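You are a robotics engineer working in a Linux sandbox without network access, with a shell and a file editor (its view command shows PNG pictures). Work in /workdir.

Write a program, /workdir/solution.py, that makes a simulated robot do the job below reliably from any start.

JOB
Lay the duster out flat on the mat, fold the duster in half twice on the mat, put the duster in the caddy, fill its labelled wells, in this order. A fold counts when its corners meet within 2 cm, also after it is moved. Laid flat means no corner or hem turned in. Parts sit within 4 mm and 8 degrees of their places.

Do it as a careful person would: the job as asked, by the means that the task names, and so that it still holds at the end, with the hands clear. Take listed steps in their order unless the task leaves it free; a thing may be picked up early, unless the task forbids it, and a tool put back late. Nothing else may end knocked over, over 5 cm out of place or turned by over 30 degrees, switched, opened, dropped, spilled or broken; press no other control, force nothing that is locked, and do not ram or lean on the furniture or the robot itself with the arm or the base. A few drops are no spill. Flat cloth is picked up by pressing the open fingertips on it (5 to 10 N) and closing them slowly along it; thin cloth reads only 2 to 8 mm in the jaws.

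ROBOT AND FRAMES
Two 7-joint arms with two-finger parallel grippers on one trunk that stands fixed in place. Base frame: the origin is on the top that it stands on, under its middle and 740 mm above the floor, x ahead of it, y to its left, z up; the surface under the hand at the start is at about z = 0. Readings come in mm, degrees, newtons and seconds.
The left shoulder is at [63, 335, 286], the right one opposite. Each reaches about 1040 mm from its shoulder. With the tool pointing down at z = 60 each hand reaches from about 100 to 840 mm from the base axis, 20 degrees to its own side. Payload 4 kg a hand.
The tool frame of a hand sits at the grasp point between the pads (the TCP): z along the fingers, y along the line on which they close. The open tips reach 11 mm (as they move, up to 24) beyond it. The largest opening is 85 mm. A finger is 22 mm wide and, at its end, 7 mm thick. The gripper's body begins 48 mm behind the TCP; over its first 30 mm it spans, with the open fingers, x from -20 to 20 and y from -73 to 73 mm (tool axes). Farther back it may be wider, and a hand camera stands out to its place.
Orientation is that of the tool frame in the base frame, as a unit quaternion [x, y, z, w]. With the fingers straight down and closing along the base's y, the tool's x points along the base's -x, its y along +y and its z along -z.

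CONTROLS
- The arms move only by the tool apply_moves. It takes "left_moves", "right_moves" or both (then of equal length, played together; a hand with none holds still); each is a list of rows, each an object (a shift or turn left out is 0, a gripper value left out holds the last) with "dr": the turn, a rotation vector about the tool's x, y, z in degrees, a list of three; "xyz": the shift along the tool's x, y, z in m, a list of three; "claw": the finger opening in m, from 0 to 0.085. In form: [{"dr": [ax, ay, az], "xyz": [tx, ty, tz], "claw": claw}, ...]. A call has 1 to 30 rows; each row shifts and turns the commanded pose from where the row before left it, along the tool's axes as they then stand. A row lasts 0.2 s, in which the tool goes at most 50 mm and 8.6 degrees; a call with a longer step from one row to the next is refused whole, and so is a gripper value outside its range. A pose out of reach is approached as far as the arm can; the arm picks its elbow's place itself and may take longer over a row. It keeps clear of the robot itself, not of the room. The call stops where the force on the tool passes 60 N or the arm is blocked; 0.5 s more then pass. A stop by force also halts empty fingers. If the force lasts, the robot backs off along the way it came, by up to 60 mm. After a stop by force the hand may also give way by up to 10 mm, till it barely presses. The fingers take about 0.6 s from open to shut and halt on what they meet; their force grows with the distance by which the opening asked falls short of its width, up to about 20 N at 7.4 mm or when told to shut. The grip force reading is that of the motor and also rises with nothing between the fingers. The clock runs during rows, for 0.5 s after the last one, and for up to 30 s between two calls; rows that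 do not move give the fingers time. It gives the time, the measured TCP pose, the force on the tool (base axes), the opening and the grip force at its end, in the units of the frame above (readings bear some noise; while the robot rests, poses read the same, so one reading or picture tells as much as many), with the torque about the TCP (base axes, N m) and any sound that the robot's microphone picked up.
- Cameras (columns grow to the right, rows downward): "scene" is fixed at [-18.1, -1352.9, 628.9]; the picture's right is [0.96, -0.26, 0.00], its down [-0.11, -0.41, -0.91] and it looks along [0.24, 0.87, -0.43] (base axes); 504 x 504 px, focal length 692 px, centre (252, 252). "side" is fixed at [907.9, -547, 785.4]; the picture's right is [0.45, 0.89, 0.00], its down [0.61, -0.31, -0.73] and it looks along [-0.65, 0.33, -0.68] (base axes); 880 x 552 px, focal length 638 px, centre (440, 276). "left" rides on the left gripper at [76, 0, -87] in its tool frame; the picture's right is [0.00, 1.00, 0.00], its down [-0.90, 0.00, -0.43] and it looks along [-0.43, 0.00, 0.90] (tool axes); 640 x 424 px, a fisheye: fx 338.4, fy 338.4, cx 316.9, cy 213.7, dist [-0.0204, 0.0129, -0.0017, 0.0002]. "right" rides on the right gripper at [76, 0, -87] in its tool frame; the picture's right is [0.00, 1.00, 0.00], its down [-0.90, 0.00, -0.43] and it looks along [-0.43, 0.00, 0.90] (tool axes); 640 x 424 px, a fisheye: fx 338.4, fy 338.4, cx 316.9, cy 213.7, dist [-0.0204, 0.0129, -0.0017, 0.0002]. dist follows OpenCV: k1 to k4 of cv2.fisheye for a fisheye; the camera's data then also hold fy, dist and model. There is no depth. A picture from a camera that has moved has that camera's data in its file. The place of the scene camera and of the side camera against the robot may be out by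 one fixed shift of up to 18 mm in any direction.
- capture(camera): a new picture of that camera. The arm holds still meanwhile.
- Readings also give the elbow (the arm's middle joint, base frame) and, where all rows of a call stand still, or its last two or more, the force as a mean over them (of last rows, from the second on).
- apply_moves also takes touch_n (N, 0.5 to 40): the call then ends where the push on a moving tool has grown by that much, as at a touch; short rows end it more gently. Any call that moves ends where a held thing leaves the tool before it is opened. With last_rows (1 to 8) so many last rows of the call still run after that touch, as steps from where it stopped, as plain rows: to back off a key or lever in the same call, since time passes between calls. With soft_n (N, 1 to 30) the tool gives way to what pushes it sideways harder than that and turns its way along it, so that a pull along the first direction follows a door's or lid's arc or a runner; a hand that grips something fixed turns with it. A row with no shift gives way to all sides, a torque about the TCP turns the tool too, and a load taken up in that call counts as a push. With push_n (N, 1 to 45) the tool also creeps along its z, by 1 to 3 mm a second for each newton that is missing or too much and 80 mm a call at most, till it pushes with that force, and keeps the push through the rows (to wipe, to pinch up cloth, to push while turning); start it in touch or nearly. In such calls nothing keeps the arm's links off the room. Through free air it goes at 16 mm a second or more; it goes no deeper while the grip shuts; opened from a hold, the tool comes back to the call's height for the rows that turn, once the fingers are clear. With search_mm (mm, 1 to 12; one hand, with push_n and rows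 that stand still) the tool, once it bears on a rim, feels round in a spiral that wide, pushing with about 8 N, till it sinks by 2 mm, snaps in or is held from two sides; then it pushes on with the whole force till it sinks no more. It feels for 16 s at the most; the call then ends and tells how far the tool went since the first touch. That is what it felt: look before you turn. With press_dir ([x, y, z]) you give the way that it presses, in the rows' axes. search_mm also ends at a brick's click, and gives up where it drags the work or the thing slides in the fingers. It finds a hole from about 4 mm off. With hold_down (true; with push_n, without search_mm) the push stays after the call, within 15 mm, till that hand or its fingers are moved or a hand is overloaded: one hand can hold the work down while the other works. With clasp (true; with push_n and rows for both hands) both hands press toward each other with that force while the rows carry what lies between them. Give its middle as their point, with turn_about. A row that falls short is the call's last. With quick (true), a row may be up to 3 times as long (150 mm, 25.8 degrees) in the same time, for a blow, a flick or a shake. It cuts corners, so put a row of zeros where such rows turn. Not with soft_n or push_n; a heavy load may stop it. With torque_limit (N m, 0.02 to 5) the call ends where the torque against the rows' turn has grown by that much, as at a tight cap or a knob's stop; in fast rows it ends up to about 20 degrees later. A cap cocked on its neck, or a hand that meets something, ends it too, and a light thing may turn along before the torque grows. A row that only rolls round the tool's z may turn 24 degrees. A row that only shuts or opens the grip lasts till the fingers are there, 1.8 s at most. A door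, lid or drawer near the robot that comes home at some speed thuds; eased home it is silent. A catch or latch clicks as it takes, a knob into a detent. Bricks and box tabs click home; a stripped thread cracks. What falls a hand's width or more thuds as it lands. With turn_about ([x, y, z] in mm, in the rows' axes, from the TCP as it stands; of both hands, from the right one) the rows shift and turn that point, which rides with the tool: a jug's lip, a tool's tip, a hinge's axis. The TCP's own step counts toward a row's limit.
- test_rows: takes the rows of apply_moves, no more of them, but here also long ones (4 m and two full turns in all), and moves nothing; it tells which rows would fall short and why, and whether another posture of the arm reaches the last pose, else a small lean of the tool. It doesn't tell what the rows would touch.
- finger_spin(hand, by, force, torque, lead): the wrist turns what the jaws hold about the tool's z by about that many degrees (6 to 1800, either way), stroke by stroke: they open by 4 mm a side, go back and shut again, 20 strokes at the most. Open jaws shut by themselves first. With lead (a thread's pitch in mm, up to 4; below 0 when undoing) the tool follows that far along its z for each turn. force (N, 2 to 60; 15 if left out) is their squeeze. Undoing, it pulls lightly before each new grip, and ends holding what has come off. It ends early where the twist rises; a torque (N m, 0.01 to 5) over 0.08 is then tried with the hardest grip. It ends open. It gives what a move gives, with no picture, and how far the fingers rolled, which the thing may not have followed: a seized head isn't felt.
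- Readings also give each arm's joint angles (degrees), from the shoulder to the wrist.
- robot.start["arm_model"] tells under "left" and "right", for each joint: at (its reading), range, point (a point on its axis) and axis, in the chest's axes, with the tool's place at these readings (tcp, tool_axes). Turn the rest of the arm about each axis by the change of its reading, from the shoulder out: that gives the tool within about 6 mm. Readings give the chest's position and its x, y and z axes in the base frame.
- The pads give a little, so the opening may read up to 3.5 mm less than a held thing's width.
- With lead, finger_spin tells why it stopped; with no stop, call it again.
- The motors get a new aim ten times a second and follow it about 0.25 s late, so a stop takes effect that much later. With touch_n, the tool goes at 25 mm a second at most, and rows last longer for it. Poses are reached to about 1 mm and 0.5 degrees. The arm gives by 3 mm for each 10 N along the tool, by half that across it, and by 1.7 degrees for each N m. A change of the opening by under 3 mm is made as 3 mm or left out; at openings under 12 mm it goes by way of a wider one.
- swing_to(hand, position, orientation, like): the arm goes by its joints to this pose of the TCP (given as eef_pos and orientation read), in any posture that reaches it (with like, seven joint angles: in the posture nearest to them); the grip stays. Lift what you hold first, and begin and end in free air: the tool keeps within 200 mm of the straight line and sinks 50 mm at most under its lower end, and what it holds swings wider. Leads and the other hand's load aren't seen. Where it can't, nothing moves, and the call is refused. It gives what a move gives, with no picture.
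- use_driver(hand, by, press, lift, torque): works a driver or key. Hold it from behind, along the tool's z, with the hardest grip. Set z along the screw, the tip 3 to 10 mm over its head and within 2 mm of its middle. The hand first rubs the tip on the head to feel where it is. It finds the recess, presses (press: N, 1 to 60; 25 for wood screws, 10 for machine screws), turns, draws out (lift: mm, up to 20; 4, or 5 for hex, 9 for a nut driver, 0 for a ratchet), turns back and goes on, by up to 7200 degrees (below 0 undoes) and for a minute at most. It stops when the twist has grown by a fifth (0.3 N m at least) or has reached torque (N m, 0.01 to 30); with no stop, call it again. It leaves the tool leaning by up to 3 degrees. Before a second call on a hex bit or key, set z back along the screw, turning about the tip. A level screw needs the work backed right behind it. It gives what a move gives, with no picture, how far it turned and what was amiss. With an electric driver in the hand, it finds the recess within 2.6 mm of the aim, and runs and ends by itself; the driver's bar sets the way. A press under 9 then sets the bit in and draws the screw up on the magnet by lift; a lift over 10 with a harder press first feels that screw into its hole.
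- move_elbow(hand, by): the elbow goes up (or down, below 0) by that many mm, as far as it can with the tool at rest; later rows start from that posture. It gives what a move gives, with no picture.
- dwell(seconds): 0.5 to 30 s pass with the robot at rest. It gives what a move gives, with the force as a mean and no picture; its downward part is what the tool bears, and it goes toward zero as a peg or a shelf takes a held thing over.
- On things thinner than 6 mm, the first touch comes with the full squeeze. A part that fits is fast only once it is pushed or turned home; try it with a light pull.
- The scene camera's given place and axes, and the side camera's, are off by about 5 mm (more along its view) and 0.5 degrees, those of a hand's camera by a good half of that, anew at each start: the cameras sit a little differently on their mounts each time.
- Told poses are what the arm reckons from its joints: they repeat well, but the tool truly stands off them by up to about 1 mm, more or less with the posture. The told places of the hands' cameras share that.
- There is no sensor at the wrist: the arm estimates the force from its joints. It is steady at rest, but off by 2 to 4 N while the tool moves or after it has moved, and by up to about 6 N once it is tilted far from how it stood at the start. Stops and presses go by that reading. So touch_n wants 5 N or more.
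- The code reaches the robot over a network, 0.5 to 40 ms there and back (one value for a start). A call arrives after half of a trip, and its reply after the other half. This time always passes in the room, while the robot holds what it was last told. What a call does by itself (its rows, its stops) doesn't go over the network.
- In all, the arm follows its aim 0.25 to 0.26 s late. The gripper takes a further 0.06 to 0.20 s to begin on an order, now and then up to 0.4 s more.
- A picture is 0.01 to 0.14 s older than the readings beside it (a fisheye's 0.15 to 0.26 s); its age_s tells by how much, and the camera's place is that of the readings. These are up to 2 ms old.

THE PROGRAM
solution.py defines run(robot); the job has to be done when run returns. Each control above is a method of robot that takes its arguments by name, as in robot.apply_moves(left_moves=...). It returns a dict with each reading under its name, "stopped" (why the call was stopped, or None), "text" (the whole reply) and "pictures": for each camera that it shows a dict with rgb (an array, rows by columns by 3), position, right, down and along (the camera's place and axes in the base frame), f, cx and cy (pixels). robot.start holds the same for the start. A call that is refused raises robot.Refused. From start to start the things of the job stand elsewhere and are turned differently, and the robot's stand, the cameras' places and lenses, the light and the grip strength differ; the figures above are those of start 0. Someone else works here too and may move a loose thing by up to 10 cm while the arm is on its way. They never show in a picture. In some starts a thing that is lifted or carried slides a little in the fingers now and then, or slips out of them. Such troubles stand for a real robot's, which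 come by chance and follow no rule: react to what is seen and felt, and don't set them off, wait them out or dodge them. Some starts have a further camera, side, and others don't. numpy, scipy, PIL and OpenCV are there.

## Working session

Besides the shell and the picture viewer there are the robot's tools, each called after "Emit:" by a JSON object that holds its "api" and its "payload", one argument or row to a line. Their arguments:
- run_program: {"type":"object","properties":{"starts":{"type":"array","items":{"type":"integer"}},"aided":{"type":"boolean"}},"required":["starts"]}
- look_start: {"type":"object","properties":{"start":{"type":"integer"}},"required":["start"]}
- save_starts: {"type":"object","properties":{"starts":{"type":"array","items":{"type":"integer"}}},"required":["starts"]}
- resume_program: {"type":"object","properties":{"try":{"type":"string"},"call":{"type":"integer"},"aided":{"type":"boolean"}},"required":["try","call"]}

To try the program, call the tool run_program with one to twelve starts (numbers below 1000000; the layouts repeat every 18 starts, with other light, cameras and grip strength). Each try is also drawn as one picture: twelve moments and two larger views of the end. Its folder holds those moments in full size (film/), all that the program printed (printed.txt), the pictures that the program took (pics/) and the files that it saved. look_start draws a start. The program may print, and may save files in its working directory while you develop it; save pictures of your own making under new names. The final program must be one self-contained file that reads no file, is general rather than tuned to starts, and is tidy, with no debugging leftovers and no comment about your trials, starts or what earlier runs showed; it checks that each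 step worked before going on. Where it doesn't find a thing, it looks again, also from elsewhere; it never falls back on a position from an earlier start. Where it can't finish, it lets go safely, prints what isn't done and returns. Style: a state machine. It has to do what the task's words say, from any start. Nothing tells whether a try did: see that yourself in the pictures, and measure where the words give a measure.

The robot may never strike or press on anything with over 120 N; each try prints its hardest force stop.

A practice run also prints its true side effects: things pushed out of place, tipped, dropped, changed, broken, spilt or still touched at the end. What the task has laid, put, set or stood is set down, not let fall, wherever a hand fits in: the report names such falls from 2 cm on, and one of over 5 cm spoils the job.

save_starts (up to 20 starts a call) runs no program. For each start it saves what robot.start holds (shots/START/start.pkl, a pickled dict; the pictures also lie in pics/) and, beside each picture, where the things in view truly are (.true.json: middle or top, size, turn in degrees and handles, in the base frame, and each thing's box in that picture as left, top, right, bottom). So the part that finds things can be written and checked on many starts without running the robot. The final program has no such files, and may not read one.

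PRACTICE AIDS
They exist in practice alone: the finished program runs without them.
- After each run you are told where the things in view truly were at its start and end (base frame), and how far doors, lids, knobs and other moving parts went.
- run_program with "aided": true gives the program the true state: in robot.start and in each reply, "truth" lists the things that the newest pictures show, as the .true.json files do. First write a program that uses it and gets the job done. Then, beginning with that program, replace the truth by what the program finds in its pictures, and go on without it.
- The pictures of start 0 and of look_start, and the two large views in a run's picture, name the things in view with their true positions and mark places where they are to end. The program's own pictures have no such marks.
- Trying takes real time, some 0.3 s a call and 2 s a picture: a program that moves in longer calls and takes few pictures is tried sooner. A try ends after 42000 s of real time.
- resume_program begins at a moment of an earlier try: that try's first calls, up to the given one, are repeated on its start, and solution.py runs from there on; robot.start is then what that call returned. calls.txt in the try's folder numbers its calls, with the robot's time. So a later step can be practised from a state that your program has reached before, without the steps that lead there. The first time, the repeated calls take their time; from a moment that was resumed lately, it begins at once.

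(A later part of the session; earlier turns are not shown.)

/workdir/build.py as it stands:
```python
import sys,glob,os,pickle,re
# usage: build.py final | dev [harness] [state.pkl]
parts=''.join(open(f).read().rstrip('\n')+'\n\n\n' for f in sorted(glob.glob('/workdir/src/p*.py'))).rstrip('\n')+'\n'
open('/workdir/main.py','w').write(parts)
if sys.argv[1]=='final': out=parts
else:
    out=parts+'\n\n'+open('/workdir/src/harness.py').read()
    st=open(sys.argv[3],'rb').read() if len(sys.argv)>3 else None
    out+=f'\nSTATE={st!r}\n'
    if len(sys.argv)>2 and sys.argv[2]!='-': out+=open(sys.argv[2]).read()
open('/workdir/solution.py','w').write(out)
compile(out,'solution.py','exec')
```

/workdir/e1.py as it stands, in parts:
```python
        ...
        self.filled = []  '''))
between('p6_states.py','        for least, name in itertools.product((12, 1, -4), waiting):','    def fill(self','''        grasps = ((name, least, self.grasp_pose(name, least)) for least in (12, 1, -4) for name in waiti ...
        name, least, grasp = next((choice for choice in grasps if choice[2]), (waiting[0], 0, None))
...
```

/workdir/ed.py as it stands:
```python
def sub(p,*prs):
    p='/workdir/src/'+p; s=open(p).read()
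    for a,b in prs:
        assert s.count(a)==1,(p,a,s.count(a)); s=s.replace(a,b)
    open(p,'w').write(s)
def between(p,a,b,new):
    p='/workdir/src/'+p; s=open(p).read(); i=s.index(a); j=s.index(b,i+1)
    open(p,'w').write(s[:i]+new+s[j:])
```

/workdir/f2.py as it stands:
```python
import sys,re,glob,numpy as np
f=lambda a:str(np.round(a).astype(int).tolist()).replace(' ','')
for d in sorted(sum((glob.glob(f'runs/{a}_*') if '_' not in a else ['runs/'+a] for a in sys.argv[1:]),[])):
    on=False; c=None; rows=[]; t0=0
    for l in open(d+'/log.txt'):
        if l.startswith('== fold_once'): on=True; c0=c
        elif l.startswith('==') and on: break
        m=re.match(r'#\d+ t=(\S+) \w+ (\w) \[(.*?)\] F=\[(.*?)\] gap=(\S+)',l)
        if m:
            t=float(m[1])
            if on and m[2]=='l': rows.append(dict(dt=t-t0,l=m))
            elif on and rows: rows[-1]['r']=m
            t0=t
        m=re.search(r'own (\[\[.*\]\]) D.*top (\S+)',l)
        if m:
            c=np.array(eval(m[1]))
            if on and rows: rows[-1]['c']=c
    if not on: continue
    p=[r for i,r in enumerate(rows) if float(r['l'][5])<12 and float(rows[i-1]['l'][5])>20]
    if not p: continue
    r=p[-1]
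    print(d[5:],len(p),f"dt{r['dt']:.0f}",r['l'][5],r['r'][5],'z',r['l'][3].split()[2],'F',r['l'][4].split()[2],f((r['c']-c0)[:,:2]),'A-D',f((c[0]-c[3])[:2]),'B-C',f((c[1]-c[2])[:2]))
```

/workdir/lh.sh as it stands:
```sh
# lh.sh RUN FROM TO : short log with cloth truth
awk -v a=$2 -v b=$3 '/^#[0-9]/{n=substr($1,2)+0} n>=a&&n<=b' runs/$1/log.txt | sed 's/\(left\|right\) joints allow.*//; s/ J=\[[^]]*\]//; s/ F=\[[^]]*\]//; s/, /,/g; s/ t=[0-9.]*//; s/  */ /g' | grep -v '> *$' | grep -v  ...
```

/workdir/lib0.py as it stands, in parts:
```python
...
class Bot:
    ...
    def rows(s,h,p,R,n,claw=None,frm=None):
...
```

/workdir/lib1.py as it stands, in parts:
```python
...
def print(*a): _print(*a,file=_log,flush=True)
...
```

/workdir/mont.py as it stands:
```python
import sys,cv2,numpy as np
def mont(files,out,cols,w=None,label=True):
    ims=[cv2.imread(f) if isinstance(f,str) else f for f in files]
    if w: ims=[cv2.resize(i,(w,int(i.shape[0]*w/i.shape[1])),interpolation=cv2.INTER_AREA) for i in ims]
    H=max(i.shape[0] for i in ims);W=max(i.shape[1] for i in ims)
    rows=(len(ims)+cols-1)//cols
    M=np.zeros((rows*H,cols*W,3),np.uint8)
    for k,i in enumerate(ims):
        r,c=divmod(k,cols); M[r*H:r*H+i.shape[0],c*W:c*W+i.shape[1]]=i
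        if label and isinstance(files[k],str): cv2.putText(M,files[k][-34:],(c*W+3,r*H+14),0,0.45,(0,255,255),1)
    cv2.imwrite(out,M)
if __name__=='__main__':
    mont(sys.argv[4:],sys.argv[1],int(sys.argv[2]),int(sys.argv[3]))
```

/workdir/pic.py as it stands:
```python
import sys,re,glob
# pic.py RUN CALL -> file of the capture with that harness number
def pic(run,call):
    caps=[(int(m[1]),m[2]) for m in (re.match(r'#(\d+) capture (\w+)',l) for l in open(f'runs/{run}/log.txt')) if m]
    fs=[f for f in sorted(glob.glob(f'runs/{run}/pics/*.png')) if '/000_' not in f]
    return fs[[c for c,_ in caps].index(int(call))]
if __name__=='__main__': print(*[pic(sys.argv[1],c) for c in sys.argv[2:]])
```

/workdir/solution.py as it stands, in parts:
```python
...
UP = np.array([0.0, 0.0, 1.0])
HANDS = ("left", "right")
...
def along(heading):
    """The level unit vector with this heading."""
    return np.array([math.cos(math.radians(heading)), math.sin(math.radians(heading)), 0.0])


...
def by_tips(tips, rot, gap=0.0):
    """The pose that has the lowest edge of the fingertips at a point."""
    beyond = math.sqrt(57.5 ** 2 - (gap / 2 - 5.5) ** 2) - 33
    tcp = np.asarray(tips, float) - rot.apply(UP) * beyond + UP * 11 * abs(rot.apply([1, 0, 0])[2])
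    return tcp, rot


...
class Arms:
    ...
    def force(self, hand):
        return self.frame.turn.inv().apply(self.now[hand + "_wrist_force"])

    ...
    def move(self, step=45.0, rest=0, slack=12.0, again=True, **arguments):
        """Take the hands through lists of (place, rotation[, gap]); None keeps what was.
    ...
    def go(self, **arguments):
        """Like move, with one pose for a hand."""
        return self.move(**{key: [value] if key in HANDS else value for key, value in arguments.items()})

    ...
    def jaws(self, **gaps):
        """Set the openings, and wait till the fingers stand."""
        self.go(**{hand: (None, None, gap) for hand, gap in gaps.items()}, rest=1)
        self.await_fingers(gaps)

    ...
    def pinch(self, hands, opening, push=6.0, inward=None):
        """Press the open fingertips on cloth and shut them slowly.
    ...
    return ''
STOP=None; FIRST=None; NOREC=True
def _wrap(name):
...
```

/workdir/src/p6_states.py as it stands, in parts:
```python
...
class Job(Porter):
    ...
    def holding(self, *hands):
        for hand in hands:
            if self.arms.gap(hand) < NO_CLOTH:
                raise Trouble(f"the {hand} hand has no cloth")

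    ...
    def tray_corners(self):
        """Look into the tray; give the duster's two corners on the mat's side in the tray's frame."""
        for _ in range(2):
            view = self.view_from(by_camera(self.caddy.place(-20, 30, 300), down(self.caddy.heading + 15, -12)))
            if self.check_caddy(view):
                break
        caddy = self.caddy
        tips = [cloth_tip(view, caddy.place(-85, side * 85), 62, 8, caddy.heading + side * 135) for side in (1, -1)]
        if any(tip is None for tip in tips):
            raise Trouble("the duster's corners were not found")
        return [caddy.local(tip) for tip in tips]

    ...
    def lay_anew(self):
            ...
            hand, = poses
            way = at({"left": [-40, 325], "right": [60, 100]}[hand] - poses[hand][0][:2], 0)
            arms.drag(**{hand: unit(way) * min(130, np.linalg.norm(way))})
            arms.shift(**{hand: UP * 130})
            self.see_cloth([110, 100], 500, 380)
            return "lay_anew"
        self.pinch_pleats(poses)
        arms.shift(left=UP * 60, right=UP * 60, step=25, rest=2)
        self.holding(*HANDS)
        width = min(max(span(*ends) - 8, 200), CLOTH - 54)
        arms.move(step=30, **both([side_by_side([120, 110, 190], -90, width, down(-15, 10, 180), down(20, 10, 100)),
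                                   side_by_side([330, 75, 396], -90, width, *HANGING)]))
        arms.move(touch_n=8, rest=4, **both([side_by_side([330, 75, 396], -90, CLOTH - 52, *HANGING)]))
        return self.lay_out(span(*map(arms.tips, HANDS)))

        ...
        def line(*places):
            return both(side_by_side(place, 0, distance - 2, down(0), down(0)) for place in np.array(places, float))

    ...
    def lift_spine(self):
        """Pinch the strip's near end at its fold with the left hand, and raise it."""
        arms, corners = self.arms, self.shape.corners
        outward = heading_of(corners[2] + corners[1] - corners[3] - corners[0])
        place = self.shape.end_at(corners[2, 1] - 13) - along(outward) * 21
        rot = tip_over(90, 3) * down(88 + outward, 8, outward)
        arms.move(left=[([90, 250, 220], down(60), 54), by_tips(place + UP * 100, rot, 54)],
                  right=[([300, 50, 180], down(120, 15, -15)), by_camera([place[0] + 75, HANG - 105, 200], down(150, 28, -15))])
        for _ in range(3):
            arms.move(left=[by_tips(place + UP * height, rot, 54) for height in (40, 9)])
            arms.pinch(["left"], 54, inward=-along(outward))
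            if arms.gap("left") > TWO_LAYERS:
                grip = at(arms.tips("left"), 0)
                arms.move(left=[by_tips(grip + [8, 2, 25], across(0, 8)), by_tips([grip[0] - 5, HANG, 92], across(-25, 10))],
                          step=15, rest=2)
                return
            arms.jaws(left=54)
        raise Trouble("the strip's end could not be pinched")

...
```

```bash
cd /workdir && sh lh.sh 165_start75 91 102 150; sh lh.sh 165_start75 124 138 150
```

```text
#91 capture right own [[-98,-133,3],[258,-132,1],[260,225,1],[-98,221,3]] D 506/506 open 1.0 top 9.0
 cloth [[-95,-131],[257,-130],[259,224],[-93,221]] sides [351.5 353.4 352.5 352.3] area 0.957 blunt [14.1 17. 19.8 17. ]
== fold_once after call 91 rt=307 cpu=10
#92 ap l [-53. 100.8 189.4] gap=36.3 
#92 ap r [229.1 41.4 169.1] gap=36.3 
#93 ap l [-68.2 40.3 83.1] gap=36.3 
#93 ap r [227. 43.1 83.6] gap=36.3 
#94 capture left own [[-98,-133,3],[258,-132,1],[260,225,1],[-98,221,3]] D 506/506 open 1.0 top 9.0
 cloth_tip [ -95.7 -127.8 4. ]
 cloth_tip [-95. 222.6 4. ]
#95 ap l [-68. 40.5 83.4] gap=36.3 
#95 ap r [226.9 43.2 83.4] gap=36.3 
#96 ap l [-67.7 40.3 28.6] gap=36.3 
#96 ap r [228.3 43.4 29.1] gap=36.3 
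#97 ap l [-67.7 40.4 27.5] gap=0.0 
#97 ap r [228.5 43.1 27.4] gap=2.0 
 own [[-94,-129,3],[265,-115,1],[269,204,1],[-90,221,3]] D 493/493 open 0.95 top 21.0
#98 ap l [-67.6 40.4 30.2] gap=0.0 
#98 ap r [228.3 42.6 29. ] gap=2.0 
 own [[-94,-129,3],[265,-117,1],[269,204,1],[-90,221,3]] D 493/493 open 0.96 top 21.0
#99 ap l [-67.6 40.4 30.2] gap=36.0 
#99 ap r [228.3 42.6 29. ] gap=36.0 
 own [[-96,-132,3],[261,-128,1],[270,205,1],[-90,221,3]] D 497/497 open 0.98 top 17.0
#100 ap l [-67.7 40.7 29. ] gap=36.0 
#100 ap r [227.5 42.8 28.8] gap=36.0 
#101 ap l [-68.2 40.4 28. ] gap=0.0 
#101 ap r [227.8 43. 27.5] gap=2.3 
 own [[-94,-125,3],[266,-112,1],[279,188,1],[-78,223,3]] D 487/487 open 0.92 top 26.0
#102 ap l [-68.2 40.6 30.6] gap=0.0 
#102 ap r [228. 43. 28.5] gap=2.3 
 own [[-94,-125,3],[266,-113,1],[280,187,1],[-78,223,3]] D 487/487 open 0.92 top 26.0
!! TROUBLE the duster was not pinched evenly
== recover after call 102 rt=372 cpu=10
#124 capture right own [[-96,-134,3],[262,-133,1],[262,223,1],[-98,221,3]] D 506/506 open 0.99 top 9.0
 cloth [[-94,-132],[260,-129],[261,221],[-93,221]] sides [354.4 350.8 354. 353.4] area 0.952 blunt [14.1 17. 18.4 15.6]
== fold_once after call 124 rt=430 cpu=14
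#125 ap l [-52.4 100.3 190.9] gap=36.3 
#125 ap r [229.9 41.6 170.9] gap=36.0 
#126 ap l [-67.4 39.8 82.3] gap=36.3 
#126 ap r [230.7 41.7 82.9] gap=36.0 
#127 capture left own [[-96,-134,3],[262,-133,1],[262,223,1],[-98,221,3]] D 506/506 open 0.99 top 9.0
 cloth_tip [ -94.2 -129.1 4. ]
 cloth_tip [-94.2 220.6 4. ]
#128 ap l [-67.3 39.9 82.6] gap=36.3 
#128 ap r [230.9 41.9 83.1] gap=36.0 
#129 ap l [-68.2 40. 29. ] gap=36.3 
#129 ap r [231.2 41.6 28.9] gap=36.0 
#130 ap l [-67.6 39.2 28.1] gap=1.7 
#130 ap r [230.5 42.4 27.4] gap=2.0 
 own [[-102,-116,3],[260,-117,1],[264,206,1],[-98,209,3]] D 487/487 open 0.92 top 19.0
#131 ap l [-68. 39.8 30.5] gap=1.7 
#131 ap r [230.3 41.4 28.8] gap=2.0 
 own [[-102,-116,3],[260,-118,1],[264,204,1],[-97,209,3]] D 486/486 open 0.92 top 21.0
#132 ap l [-68. 39.8 30.5] gap=35.6 
#132 ap r [230.3 41.4 28.7] gap=36.0 
 own [[-103,-120,3],[255,-127,1],[264,204,1],[-94,211,3]] D 490/490 open 0.94 top 20.0
#133 ap l [-68. 40.1 29.4] gap=35.6 
#133 ap r [230.6 41.5 28.8] gap=36.0 
#134 ap l [-67.4 39.7 27.9] gap=2.3 
#134 ap r [230.8 41.7 27.7] gap=2.3 
 own [[-107,-104,4],[256,-116,1],[269,190,1],[-93,200,3]] D 477/477 open 0.87 top 29.0
#135 ap l [-67.4 39.5 31.1] gap=2.3 
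#135 ap r [230.7 41.8 28.1] gap=2.3 
 own [[-106,-105,3],[256,-116,1],[269,189,1],[-93,200,3]] D 477/477 open 0.88 top 29.0
#136 ap l [-48.6 41.7 84. ] gap=2.3 
#136 ap r [248.3 40.9 84.4] gap=2.3 
 own [[-94,-78,3],[266,-98,1],[288,165,1],[-72,181,3]] D 454/454 open 0.75 top 78.0
#137 capture left own [[-94,-78,3],[266,-98,1],[288,165,1],[-72,181,3]] D 454/454 open 0.75 top 78.0
 cloth_tip [-92.2 -74.1 4. ]
 cloth_tip [-69.8 181.8 4. ]
#138 ap l [-67. 40.2 35.9] gap=2.3 
#138 ap r [229.5 40.6 35.6] gap=2.3 
 own [[-99,-98,3],[261,-93,1],[284,159,1],[-74,197,3]] D 461/461 open 0.78 top 35.0
!! TROUBLE the duster does not rise evenly
== recover after call 138 rt=528 cpu=14
```

```bash
cd /workdir && grep '^== put_in' runs/165_start78/log.txt; n=$(grep '^== put_in' runs/165_start78/log.txt | awk '{print $5}'); sh lh.sh 165_start78 $n $((n+13)) 150; python mont.py a.png 2 640 $(python pic.py 165_start78 $n $((n+11))) 
```

```text
== put_in after call 129 rt=537 cpu=10
#129 capture right own [[-16,72,4],[-13,74,7],[-4,76,10],[-5,80,3]] D 13/14 open 0.27 top 32.0
 cloth [[-10,74],[176,59],[172,246],[0,254]] sides [186.8 187. 172.3 180.3] area 0.254 blunt [15.6 14.1 17. 19.1]
== put_in after call 129 rt=537 cpu=10
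#130 ap r [380.3 -29.7 197.2] gap=85.3 
#132 capture right own [[-16,72,4],[-13,74,7],[-4,76,10],[-5,80,3]] D 13/14 open 0.27 top 32.0
#133 ap r [164. 224.8 34.2] gap=52.1 
#134 ap r [139.8 225.8 28. ] gap=12.4 
 own [[-16,64,4],[-13,66,7],[-4,69,10],[-6,72,3]] D 13/14 open 0.25 top 33.0
#135 ap r [256.6 139.4 58.2] gap=12.0 
 own [[29,118,4],[37,122,7],[47,117,10],[42,119,3]] D 18/19 open 0.26 top 51.0
#136 ap r [407.3 9.1 88.9] gap=12.0 
 own [[204,86,4],[215,86,8],[222,78,11],[216,82,3]] D 19/21 open 0.24 top 81.0
#137 ap r [ 570.2 -141. 44. ] gap=12.0 
 own [[381,5,7],[394,2,9],[397,-13,12],[387,-5,5]] D 24/25 open 0.27 top 37.0
#138 ap r [ 570. -140.8 43.8] gap=25.2 
 own [[381,5,7],[394,2,9],[397,-13,12],[387,-5,5]] D 24/25 open 0.27 top 33.0
#139 ap r [ 572.3 -155.8 124.9] gap=25.2 
 own [[381,5,7],[393,1,9],[397,-13,12],[387,-5,5]] D 24/25 open 0.27 top 33.0
#140 ap l [-73.7 268.4 300.1] gap=85.3 
#140 ap r [ 485.5 -113.1 228.1] gap=85.3 
#141 capture right own [[381,5,7],[393,1,9],[397,-13,12],[387,-5,5]] D 24/25 open 0.27 top 33.0
 cloth [[415,-182],[596,-148],[563,27],[384,7]] sides [183.8 177.6 179.7 191.7] area 0.257 blunt [12.2 17.2 29.4 14.2]
== fill after call 141 rt=604 cpu=11
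#142 ap r [487. 336.4 152.8] gap=85.3 Traceback (most recent call last):
  File "/workdir/pic.py", line 7, in <module>
    if __name__=='__main__': print(*[pic(sys.argv[1],c) for c in sys.argv[2:]])
                                     ~~~^^^^^^^^^^^^^^^
  File "/workdir/pic.py", line 6, in pic
    return fs[[c for c,_ in caps].index(int(call))]
              ~~~~~~~~~~~~~~~~~~~~~~~~~^^^^^^^^^^^
ValueError: 140 is not in list
Traceback (most recent call last):
  File "/workdir/mont.py", line 13, in <module>
    mont(sys.argv[4:],sys.argv[1],int(sys.argv[2]),int(sys.argv[3]))
    ~~~~^^^^^^^^^^^^^^^^^^^^^^^^^^^^^^^^^^^^^^^^^^^^^^^^^^^^^^^^^^^^
  File "/workdir/mont.py", line 5, in mont
    H=max(i.shape[0] for i in ims);W=max(i.shape[1] for i in ims)
ValueError: max() iterable argument is empty
```

```bash
cd /workdir && grep -E '^#(93|95|96|97|98|100|101|126|129|130|134|163|166|167|168) ' runs/165_start75/log.txt | cut -c1-100; python mont.py a.png 2 640 $(python pic.py 165_start78 129 141) $(python pic.py 165_start80 126 138)
```

```text
#93 t=190.1 ap l [-68.2  40.3  83.1] F=[-0.8  0.4  1.7] gap=36.3 J=[ 76  28 -12 120  11  33 -51] 
#93 t=190.1 ap r [227.   43.1  83.6] F=[0.1 1.1 0.1] gap=36.3 J=[ 14  20 -10 138   9  23 -75] 
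#95 t=191.0 ap l [-68.   40.5  83.4] F=[-0.8  0.3  1.7] gap=36.3 J=[ 76  28 -12 120  11  32 -51] 
#95 t=191.0 ap r [226.9  43.2  83.4] F=[0.1 1.1 0.1] gap=36.3 J=[ 14  20 -10 138   9  22 -75] 
#96 t=191.9 ap l [-67.7  40.3  28.6] F=[-0.6  0.8  4.9] gap=36.3 J=[ 79  36  -8 123  14  22 -54] 
#96 t=191.9 ap r [228.3  43.4  29.1] F=[-0.2  2.2  1.1] gap=36.3 J=[ 18  30  -4 141  12   9 -78] 
#97 t=195.7 ap l [-67.7  40.4  27.5] F=[-2.3 -1.   6. ] gap=0.0 J=[ 79  36  -8 123  14  22 -54] 
#97 t=195.7 ap r [228.5  43.1  27.4] F=[-1.8 -0.1  4.4] gap=2.0 J=[ 18  31  -4 141  12   9 -78] 
#98 t=197.0 ap l [-67.6  40.4  30.2] F=[-1.6 -1.8  2.8] gap=0.0 J=[ 79  35  -8 123  14  22 -54] 
#98 t=197.0 ap r [228.3  42.6  29. ] F=[0.7 1.  0.4] gap=2.0 J=[ 18  30  -4 141  12   9 -78] 
#100 t=199.2 ap l [-67.7  40.7  29. ] F=[-0.4 -1.6  4.4] gap=36.0 J=[ 78  36  -9 123  13  22 -53] 
#100 t=199.2 ap r [227.5  42.8  28.8] F=[ 0.8 -0.4 -0.2] gap=36.0 J=[ 18  30  -4 141  12   9 -78] 
#101 t=207.8 ap l [-68.2  40.4  28. ] F=[-0.1 -2.   4.7] gap=0.0 J=[ 78  36  -9 123  14  22 -53] 
#101 t=207.8 ap r [227.8  43.   27.5] F=[0.1 1.3 5.3] gap=2.3 J=[ 19  31  -4 141  12   8 -78] 
#126 t=259.2 ap l [-67.4  39.8  82.3] F=[-1.5 -1.2  5.1] gap=36.3 J=[ 75  28 -13 121  11  32 -51] 
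#126 t=259.2 ap r [230.7  41.7  82.9] F=[1.  1.3 0.2] gap=36.0 J=[  2  21 -23 138  20  24 -87] 
#129 t=261.1 ap l [-68.2  40.   29. ] F=[ 0.9 -0.2  3.1] gap=36.3 J=[ 78  36  -9 123  14  22 -54] 
#129 t=261.1 ap r [231.2  41.6  28.9] F=[0.1 0.6 1.3] gap=36.0 J=[ 13  31 -10 141  29  10 -94] 
#130 t=265.6 ap l [-67.6  39.2  28.1] F=[-0.2  0.2  5.6] gap=1.7 J=[ 78  36  -9 123  14  22 -54] 
#130 t=265.6 ap r [230.5  42.4  27.4] F=[0.1 2.  5.8] gap=2.0 J=[ 15  31  -8 141  29   9 -95] 
#134 t=283.3 ap l [-67.4  39.7  27.9] F=[ 0.1 -0.1  5.3] gap=2.3 J=[ 78  36  -9 123  14  22 -54] 
#134 t=283.3 ap r [230.8  41.7  27.7] F=[1.1 0.4 5.4] gap=2.3 J=[ 14  31  -9 141  28  10 -94] 
#163 t=340.8 ap l [-76.1  42.3  83.4] F=[0.8 1.8 3. ] gap=35.6 J=[ 75  28 -14 122  12  32 -53] 
#163 t=340.8 ap r [225.6  43.3  83.5] F=[0.1 1.8 0.6] gap=35.6 J=[  8  20 -17 138  14  23 -82] 
#166 t=342.7 ap l [-75.1  42.7  28.5] F=[-0.3 -0.3  4.6] gap=35.6 J=[ 78  35 -10 124  15  22 -55] 
#166 t=342.7 ap r [225.4  42.8  28.6] F=[-0.1  0.8  1.4] gap=35.6 J=[ 16  31  -7 141  20   9 -87] 
#167 t=351.2 ap l [-74.7  42.1  27.8] F=[ 0.1 -1.   5. ] gap=2.0 J=[ 78  35 -10 124  15  21 -55] 
#167 t=351.2 ap r [224.9  42.9  27.3] F=[1.3 1.7 4.3] gap=2.0 J=[ 18  31  -6 141  20   8 -88] 
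#168 t=352.6 ap l [-75.1  42.1  29.1] F=[-0.1 -0.8  1.4] gap=2.0 J=[ 78  35 -10 124  15  22 -55] 
#168 t=352.6 ap r [225.3  42.9  28.5] F=[0.4 1.2 0.4] gap=2.0 J=[ 18  31  -6 141  20   9 -88] 
```

View /workdir/a.png

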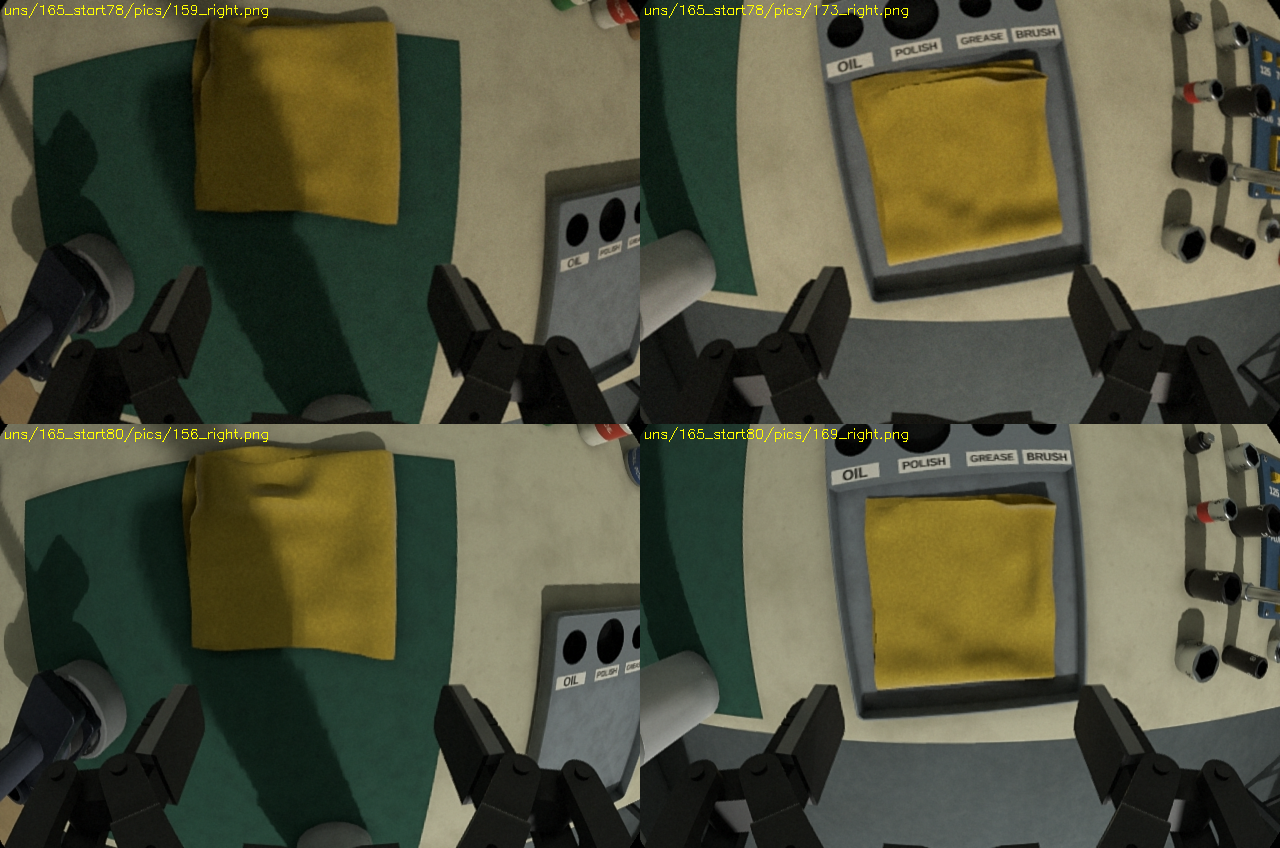

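```bash
cd /workdir && sh lh.sh 165_start78 107 129 130 | grep -v 'ap [lr] .*gap=85'; cat > f7.py <<'E'
exec(open('f2.py').read().split("    p=[r")[0]+'''
    p=[i for i,r in enumerate(rows) if float(r['l'][5])<12 and float(rows[i-1]['l'][5])>20]
    if not p: continue
    i=p[0]
    print(d[5:].replace('start',''),' | '.join(' '.join([rows[j][h][4].split()[2] for j in range(max(0,i-4),i)])+' z'+rows[i][h][3].split()[2]+' g'+rows[i][h][5]+' '+rows[i+1][h][5] for h in 'lr'),round(rows[i]['dt']))
''')
E
python f7.py 151 152 161 165
```

```text
#108 capture right own [[-104,43,3],[257,45,1],[264,57,1],[-94,52,3]] D 369/369 open 0.51 top 19.0
 cloth [[-100,45],[258,45],[270,222],[-94,222]] sides [358. 177.4 364.4 177.5] area 0.488 blunt [14.1 28.3 12. 14.1]
== align after call 109 rt=404 cpu=10
== fold_twice after call 109 rt=404 cpu=10
#110 ap l [248.1 208.3 118.8] gap=54.4 
#111 ap l [248.6 209.4 30.2] gap=54.8 
 own [[-104,43,3],[257,45,1],[264,57,1],[-94,52,3]] D 369/369 open 0.51 top 24.0
#112 ap l [230. 209.4 27.3] gap=10.1 
 own [[-104,43,4],[257,47,2],[264,59,1],[-93,52,3]] D 369/369 open 0.5 top 19.0
#113 ap l [205.2 218.8 108.9] gap=4.4 
 own [[-83,45,4],[262,120,1],[264,130,1],[-74,54,3]] D 358/358 open 0.44 top 106.0
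#114 capture right own [[-83,45,4],[262,120,1],[264,130,1],[-74,54,3]] D 358/358 open 0.44 top 106.0
 cloth_tip [267. 130.5 2. ]
#115 ap r [250.2 144.7 34.4] gap=34.4 
 own [[-83,45,4],[259,124,1],[262,133,1],[-74,54,3]] D 356/356 open 0.44 top 106.0
#116 ap r [250.2 144.6 34.3] gap=2.7 
 own [[-82,44,4],[255,122,5],[256,136,1],[-73,53,3]] D 350/350 open 0.42 top 106.0
#117 ap l [292.8 213.9 67.3] gap=4.4 
#117 ap r [311.8 94.3 56.8] gap=2.7 
 own [[-40,70,4],[301,58,51],[303,60,41],[-30,78,3]] D 344/346 open 0.47 top 63.0
#118 ap l [189.9 216.4 146.5] gap=4.4 
#118 ap r [181.4 91.9 144.7] gap=2.7 
 own [[-8,72,4],[182,57,127],[186,59,122],[2,80,3]] D 195/228 open 0.32 top 145.0
#119 capture right own [[-8,72,4],[182,57,127],[187,58,122],[2,80,3]] D 196/228 open 0.32 top 145.0
 cloth_tip [-5.1 75.7 5. ]
 cloth_tip [ 12.8 250.4 10. ]
#120 ap l [ 65. 225.2 80. ] gap=4.4 
#120 ap r [ 33.2 105.4 72.2] gap=2.7 
 own [[-8,72,4],[43,69,61],[47,71,58],[2,80,3]] D 55/77 open 0.27 top 76.0
#121 capture right own [[-8,72,4],[43,69,61],[47,71,58],[2,80,3]] D 55/77 open 0.27 top 76.0
 cloth_tip [-4.8 75.3 5. ]
#122 ap l [ 30.8 226.5 41.4] gap=4.4 
#122 ap r [ -4.7 108.5 32.5] gap=2.7 
 own [[-11,71,6],[1,72,19],[8,73,17],[-1,80,3]] D 18/21 open 0.26 top 37.0
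#123 ap r [ -5.8 108.2 33. ] gap=19.5 
 own [[-16,72,4],[-11,76,20],[-3,76,19],[-5,80,3]] D 13/20 open 0.26 top 37.0
#124 ap r [-51. 77.3 102.8] gap=19.5 
 own [[-16,72,4],[-12,76,17],[-3,76,17],[-5,80,3]] D 13/19 open 0.26 top 37.0
#125 ap l [ 31.9 226.6 42.2] gap=44.3 
 own [[-16,72,4],[-13,74,7],[-4,76,10],[-5,80,3]] D 13/14 open 0.27 top 36.0
#126 ap l [-13.5 227.5 40.4] gap=44.3 
 own [[-16,72,4],[-13,74,7],[-4,76,10],[-5,80,3]] D 13/14 open 0.27 top 32.0
#127 ap l [-13.1 276.5 160.5] gap=44.3 
#127 ap r [ 19.9 77.9 153. ] gap=19.5 
#129 capture right own [[-16,72,4],[-13,74,7],[-4,76,10],[-5,80,3]] D 13/14 open 0.27 top 32.0
 cloth [[-10,74],[176,59],[172,246],[0,254]] sides [186.8 187. 172.3 180.3] area 0.254 blunt [15.6 14.1 17. 19.1]
== put_in after call 129 rt=537 cpu=10
151_45 0.9 0.8 z27.6 g2.4 36.4 | 4.5 2.3 z28.1 g1.5 35.5 9
151_46 1.6 0.7 z27.5 g2.6 2.6 | 0.2 -2.3 z27.3 g1.9 1.9 4
151_47 -1.9 0.3 z27.8 g2.3 2.3 | 0.1 1.9 z27.5 g2.1 2.1 7
151_48 -1.1 -1.2 z27.6 g2.3 2.3 | 0.5 2.1 z27.4 g2.1 2.1 4
151_49 -0.4 -0.2 z27.6 g2.1 2.1 | 0.6 -0.1 z27.3 g2.4 2.4 13
151_50 0.3 0.3 z27.8 g2.4 2.4 | 1.3 -0.1 z27. g2.0 2.0 4
151_51 1.2 0. z27.6 g2.3 2.3 | 1.1 2. z27.3 g2.1 2.1 13
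151_52 0.7 0.4 z27.5 g2.4 2.4 | 0.5 -0.3 z27.6 g1.9 1.9 9
151_53 0.7 2. z27.8 g1.9 1.9 | 2.3 2.4 z28. g1.9 1.9 18
151_54 1.8 1.1 z27.8 g2.8 2.8 | 0.1 0.7 z27.5 g2.3 2.3 11
151_55 -0.1 -1.9 z27.6 g2.4 2.4 | 0.3 0.2 z27.6 g1.9 1.9 4
151_56 0.8 0. z27.6 g2.3 2.3 | -0.4 1.4 z27.6 g2.3 2.3 4Traceback (most recent call last):
  File "/workdir/f7.py", line 1, in <module>
    exec(open('f2.py').read().split("    p=[r")[0]+'''
    ~~~~^^^^^^^^^^^^^^^^^^^^^^^^^^^^^^^^^^^^^^^^^^^^^^
        p=[i for i,r in enumerate(rows) if float(r['l'][5])<12 and float(rows[i-1]['l'][5])>20]
        ^^^^^^^^^^^^^^^^^^^^^^^^^^^^^^^^^^^^^^^^^^^^^^^^^^^^^^^^^^^^^^^^^^^^^^^^^^^^^^^^^^^^^^^
    ...<2 lines>...
        print(d[5:].replace('start',''),' | '.join(' '.join([rows[j][h][4].split()[2] for j in range(max(0,i-4),i)])+' z'+rows[i][h][3].split()[2]+' g'+rows[i][h][5]+' '+rows[i+1][h][5] for h in 'lr'),round(rows[i]['dt']))
        ^^^^^^^^^^^^^^^^^^^^^^^^^^^^^^^^^^^^^^^^^^^^^^^^^^^^^^^^^^^^^^^^^^^^^^^^^^^^^^^^^^^^^^^^^^^^^^^^^^^^^^^^^^^^^^^^^^^^^^^^^^^^^^^^^^^^^^^^^^^^^^^^^^^^^^^^^^^^^^^^^^^^^^^^^^^^^^^^^^^^^^^^^^^^^^^^^^^^^^^^^^^^^^^^^^^^^^
    ''')
    ^^^^
  File "<string>", line 5, in <module>
FileNotFoundError: [Errno 2] No such file or directory: 'runs/152_start1011/log.txt'
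```

```bash
cd /workdir && python f7.py 161 165; sed -n 1,125p src/p4_cloth.py
```

```text
161_66 0. 0. -1.6 z27.5 g2.5 2.5 | 1.8 1.7 0.9 z27.2 g1.9 1.9 4
161_67 0.6 0.7 0.9 z27.6 g2.0 2.0 | 1.6 0.4 0.1 z27.3 g2.0 2.0 18
161_68 -1.7 -1.4 2.1 z27.5 g2.4 2.4 | 0.5 0.1 1.6 z27.2 g1.9 1.9 4
161_69 2. 2.2 3.6 z28. g4.0 2.3 | 0.6 0.6 1.6 z27.2 g2.3 2.3 8
161_70 -0.6 -0.2 -1.8 z27.5 g2.4 2.4 | -0.3 0.1 1. z27.4 g1.9 1.9 4
161_71 1.3 1.1 0.1 z27.8 g2.5 2.5 | 1. 1. 1.1 z27.2 g2.0 2.0 9
161_72 -1.1 -1.1 -1.8 z28. g2.5 2.5 | 0.9 0.8 0.1 z27.2 g2.0 2.0 9
161_73 0.4 0.2 -0.7 z27.7 g1.9 1.9 | 0.8 0.3 -0.5 z27.3 g1.9 1.9 14
161_74 -0.1 -0.1 -0.6 z27.6 g2.3 2.3 | -0.8 -0.9 -0.3 z27.4 g2.3 2.3 4
161_75 4. 3.7 2.2 z27.8 g2.3 2.3 | -0.6 -0.4 0.5 z27.4 g2.0 2.0 10
161_76 0.4 0.5 0.6 z27.6 g2.7 2.7 | 1.1 1.1 0.5 z27.6 g2.3 2.3 14
161_77 0.6 0.6 0.6 z28. g2.6 2.6 | 0.1 0. 2.2 z27.4 g1.9 1.9 4
165_75 2.5 1.7 1.7 4.9 z27.5 g0.0 0.0 | 0.8 0.1 0.1 1.1 z27.4 g2.0 2.0 4
165_76 -0.9 0.2 0.2 -1.6 z27.7 g3.0 2.3 | 0.4 0.7 0.7 2.2 z27.5 g1.9 1.9 8
165_78 -1.5 -1. -1.1 -0.5 z27.5 g4.4 2.3 | -1.5 -1. -1.1 -1.7 z27.3 g2.3 2.3 8
165_79 1. -0.2 -0.3 -0.8 z27.8 g2.0 2.0 | -1.5 -0.5 -0.3 0.9 z27.5 g2.0 2.0 14
165_80 -0.8 -1.3 -0.8 -0.8 z27.5 g2.3 2.3 | 1.9 1.8 1.8 3.4 z27.4 g1.9 1.9 4
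165_81 -1.4 -0.5 -0.5 1.4 z27.8 g2.0 2.0 | 0.3 1.6 1.6 0.2 z27.6 g2.0 2.0 18
165_82 -0.9 0.7 0.8 0.3 z27.8 g2.5 2.5 | -1.3 -2.4 -2.4 -0.4 z27.5 g2.0 2.0 18
165_83 0.1 1.3 1.4 -0.7 z27.6 g2.4 2.4 | 0.6 -0.4 -0.4 -0.6 z27.3 g2.0 2.0 4
165_84 1.5 1.6 1.4 1.2 z27.7 g2.1 2.1 | 0.2 0.1 0.1 0.1 z27.7 g2.1 2.1 9
165_85 0.8 0.8 0.8 0.5 z27.4 g2.3 2.3 | 1.1 0.1 0.1 0.3 z27.5 g2.1 2.1 13
165_86 1.1 0.9 0.9 2.3 z28.1 g2.5 2.5 | -0.5 -1.5 -1.5 -0.8 z27.3 g2.0 2.0 5
165_87 0.5 -0.2 -0.2 -0.2 z27.6 g2.4 2.4 | 1.1 3.3 3.3 1.1 z27.4 g1.9 1.9 9
# ---------------------------------------------------------------- the duster

OUTWARD = np.array([[-1.0, -1, 0], [1, -1, 0], [1, 1, 0], [-1, 1, 0]])      # toward each corner
HALF = CLOTH, CLOTH / 2 - 6, 18                   # the folded duster's length and width, and their tolerance
ROUGH_HALF = CLOTH - 10, CLOTH / 2 - 10, 40
QUARTER = CLOTH / 2 - 2, CLOTH / 2 - 2, 19


class Shape:
    """The duster's outline from above, with its corners at (-u, -v), (+u, -v), (+u, +v) and (-u, +v)."""

    def __init__(self, area, outline):
        self.area, self.outline = area, outline
        turn = wrap(cv2.minAreaRect(outline[:, :2].astype(np.float32))[2], 90)
        diagonals = Rotation.from_euler("z", turn, degrees=True).apply(unit(OUTWARD))
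        corners, bluntness = [], []
        for diagonal in diagonals:
            depth = (outline @ diagonal).max() - outline @ diagonal
            corners.append(outline[depth < 1.5].mean(0) + diagonal * 2)
            bluntness.append(np.ptp(outline[depth < 6] @ np.cross(UP, diagonal)))
        self.corners, self.bluntness = np.array(corners), np.array(bluntness)
        self.middle = self.corners.mean(0)
        self.sides = np.linalg.norm(np.roll(self.corners, -1, 0) - self.corners, axis=1)

    def measures(self, length, width, tolerance):
        """Whether it is a whole rectangle of this size along u and v."""
        return (np.abs(self.sides - [length, width] * 2).max() < tolerance
                and self.area > 0.9 * (length - tolerance / 2) * (width - tolerance / 2))

    def lies_open(self):
        """Whether it lies on the mat in one layer, but for its corners or a ridge."""
        return self.measures(CLOTH, CLOTH, 120) and span(self.middle, (90, 60)) < 110

    def end_at(self, level):
        """The point of the outline that lies farthest toward +u, within a finger's width of a value of v."""
        return np.array([self.outline[np.abs(self.outline[:, 1] - level) < 11, 0].max(), level, 0.0])

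    def hems_span(self):
        """How far the strip's two hems reach along it together; more than its length where they do not match."""
        hems = self.outline[self.outline[:, 1] < self.middle[1] - 25]
        return np.ptp(hems @ unit(self.corners[2] - self.corners[3]))

    def neighbours(self):
        """Places just inside the two points that look most like the ends of one hem; the right one first."""
        if self.measures(*ROUGH_HALF):
            return [self.corners[i] - OUTWARD[i] * [26, 32, 0] for i in (1, 0)]
        steps = np.linalg.norm(np.roll(self.outline, -1, 0) - self.outline, axis=1)
        marks = np.arange(0, steps.sum(), 3.0)
        points = self.outline[np.searchsorted(np.cumsum(steps), marks)]
        back, ahead = (unit(np.roll(points, shift, 0) - points) for shift in (11, -11))
        angles = np.degrees(np.arccos(np.clip((back * ahead).sum(1), -1, 1)))
        places = points + unit(back + ahead) * 33
        contour = self.outline[:, :2].astype(np.float32)
        tips = [i for i in np.flatnonzero(angles == ndimage.minimum_filter1d(angles, 21, mode="wrap"))
                if angles[i] < 150 and cv2.pointPolygonTest(contour, places[i, :2].tolist(), True) > 8]

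        def cost(pair):
            one, other = pair
            hem = abs(wrap(marks[one] - marks[other], steps.sum()))
            return (np.abs(angles[list(pair)] - 88).sum() + 0.3 * abs(hem - CLOTH)
                    + 0.1 * abs(span(points[one], points[other]) - CLOTH) + 0.04 * (points[one] + points[other])[0])

        pairs = [pair for pair in itertools.combinations(tips, 2) if 150 < span(*places[list(pair)]) < CLOTH - 25]
        return sorted(places[list(min(pairs, key=cost))], key=lambda place: place @ along(115)) if pairs else None


def cloth_mask(plan):
    mask = tidy(is_cloth(plan.rgb), 3)
    return cv2.morphologyEx(mask.astype(np.uint8), cv2.MORPH_CLOSE, np.ones((5, 5), np.uint8)) > 0


def find_cloth(view, middle, reach, z):
    """The shape of the duster, lying at about height z, or None."""
    plan = Plan(view, middle, reach, z)
    patches = plan.outlines(cloth_mask(plan))
    return Shape(*patches[0]) if patches and patches[0][0] > 6000 else None


def cloth_tip(view, middle, reach, z, heading):
    """The point of the duster near a place that lies farthest toward a heading, or None."""
    plan = Plan(view, middle, reach, z, 0.7)
    patches = [points for area, points in plan.outlines(cloth_mask(plan)) if area > 200]
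    if not patches:
        return None
    points = np.vstack(patches)
    tip = points[np.argmax(points @ along(heading))]
    return tip if np.abs(tip - middle)[:2].max() < reach - 3 else None


def across(lean_u, lean_v):
    """Jaws closing along u and the camera toward +v, then leant toward +u and +v."""
    return tip_over(90, lean_v) * down(90, lean_u, 0)


HANGING = down(-10, 28, 175), down(25, 5, 90)      # the left and the right hand, holding the duster up

# The folded duster's way into the tray: its closed corner's place in the tray's frame, and the turn.
INTO_TRAY = (-130, 175, 55, -65), (-66, 118, 65, -85), (-12, 54, 65, -95), (40, -10, 55, -95), (71, -58, 22, -95)

# The second fold turns the strip's end over like a page.  Each entry gives the fingertips' distance along
# the strip from the fold, their height, and how the hand leans toward +u and +v.
PAGE = {
    "left": [(140, 42, 0, 8), (110, 72, -8, 10), (66, 104, -8, 14), (6, 120, -5, 14),
             (-58, 98, -6, 10), (-113, 55, -6, 8), (-147, 17, -6, 6)],
    "right": [(142, 42, 50, 0), (110, 70, 42, 0), (60, 105, 18, -5), (0, 120, -15, -5),
              (-68, 98, -38, -3), (-123, 55, -43, 0), (-164, 15, -43, 0)],
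}
FROM_HEMS = {"left": 152.0, "right": 35.0}


def page_poses(corner, heading, first, last):
    """Both hands' poses on a part of the way over, given the hems' corner that lies still and the strip's heading."""
    return {hand: [by_tips(at(corner + along(heading) * (CLOTH / 2 + ahead) + along(heading + 90) * FROM_HEMS[hand], z),
                           across(*leans)) for ahead, z, *leans in PAGE[hand][first:last]] for hand in HANDS}


def side_by_side(middle, heading, distance, left, right):
    """Poses for the two hands' fingertips on a level line, the right one toward the heading."""
    half = along(heading) * distance / 2
    return by_tips(middle - half, left), by_tips(middle + half, right)


def both(pairs):
    """Pairs of poses as the arguments of a move."""
    return dict(zip(HANDS, map(list, zip(*pairs))))
```

```bash
cd /workdir && cp -r src keep/src_165 && cat > e.py <<'E'
from ed import *
sub('p6_states.py',
('''        for _ in range(2):
            arms.jaws(left=36, right=36)
            arms.go(**poses)
            arms.pinch(HANDS, 36, 5.5)
''','''        for push in (5.5, 6.5):
            arms.jaws(left=36, right=36)
            arms.go(**poses)
            offset = max(arms.force(hand)[2] for hand in HANDS)
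            arms.pinch(HANDS, 36, push + min(max(offset - 1, 0), 3))
'''),
('''        self.holding(*HANDS)
        arms.move(step=20, **line((92, 15, 195), (90, 20, 170), (88, 60, 150), (86, 90, 120),
                                  (84, 150, 65), (84, 208, 12)))
''','''        arms.move(step=10.5, **line((102, middle[1] - 70, 195)))
        self.holding(*HANDS)
        arms.move(step=20, **line((96, 30, 150), (92, 62, 120), (88, 120, 65), (85, 172, 20), (84, 208, 12)))
'''),
('''        for _ in range(3):
            arms.move(left=[by_tips(place + UP * height, rot, 54) for height in (40, 9)])
            arms.pinch(["left"], 54, inward=-along(outward))
''','''        for push in (6, 7.5, 9):
            arms.move(left=[by_tips(place + UP * height, rot, 54) for height in (40, 9)])
            arms.pinch(["left"], 54, push, inward=-along(outward))
'''))
E
python e.py && python build.py dev - && sed -i 's/^STOP=None; FIRST=None; NOREC=True/STOP="fill"; FIRST=None; NOREC=False/' solution.py && grep -n '^STOP' solution.py
```

```text
1953:STOP="fill"; FIRST=None; NOREC=False
```

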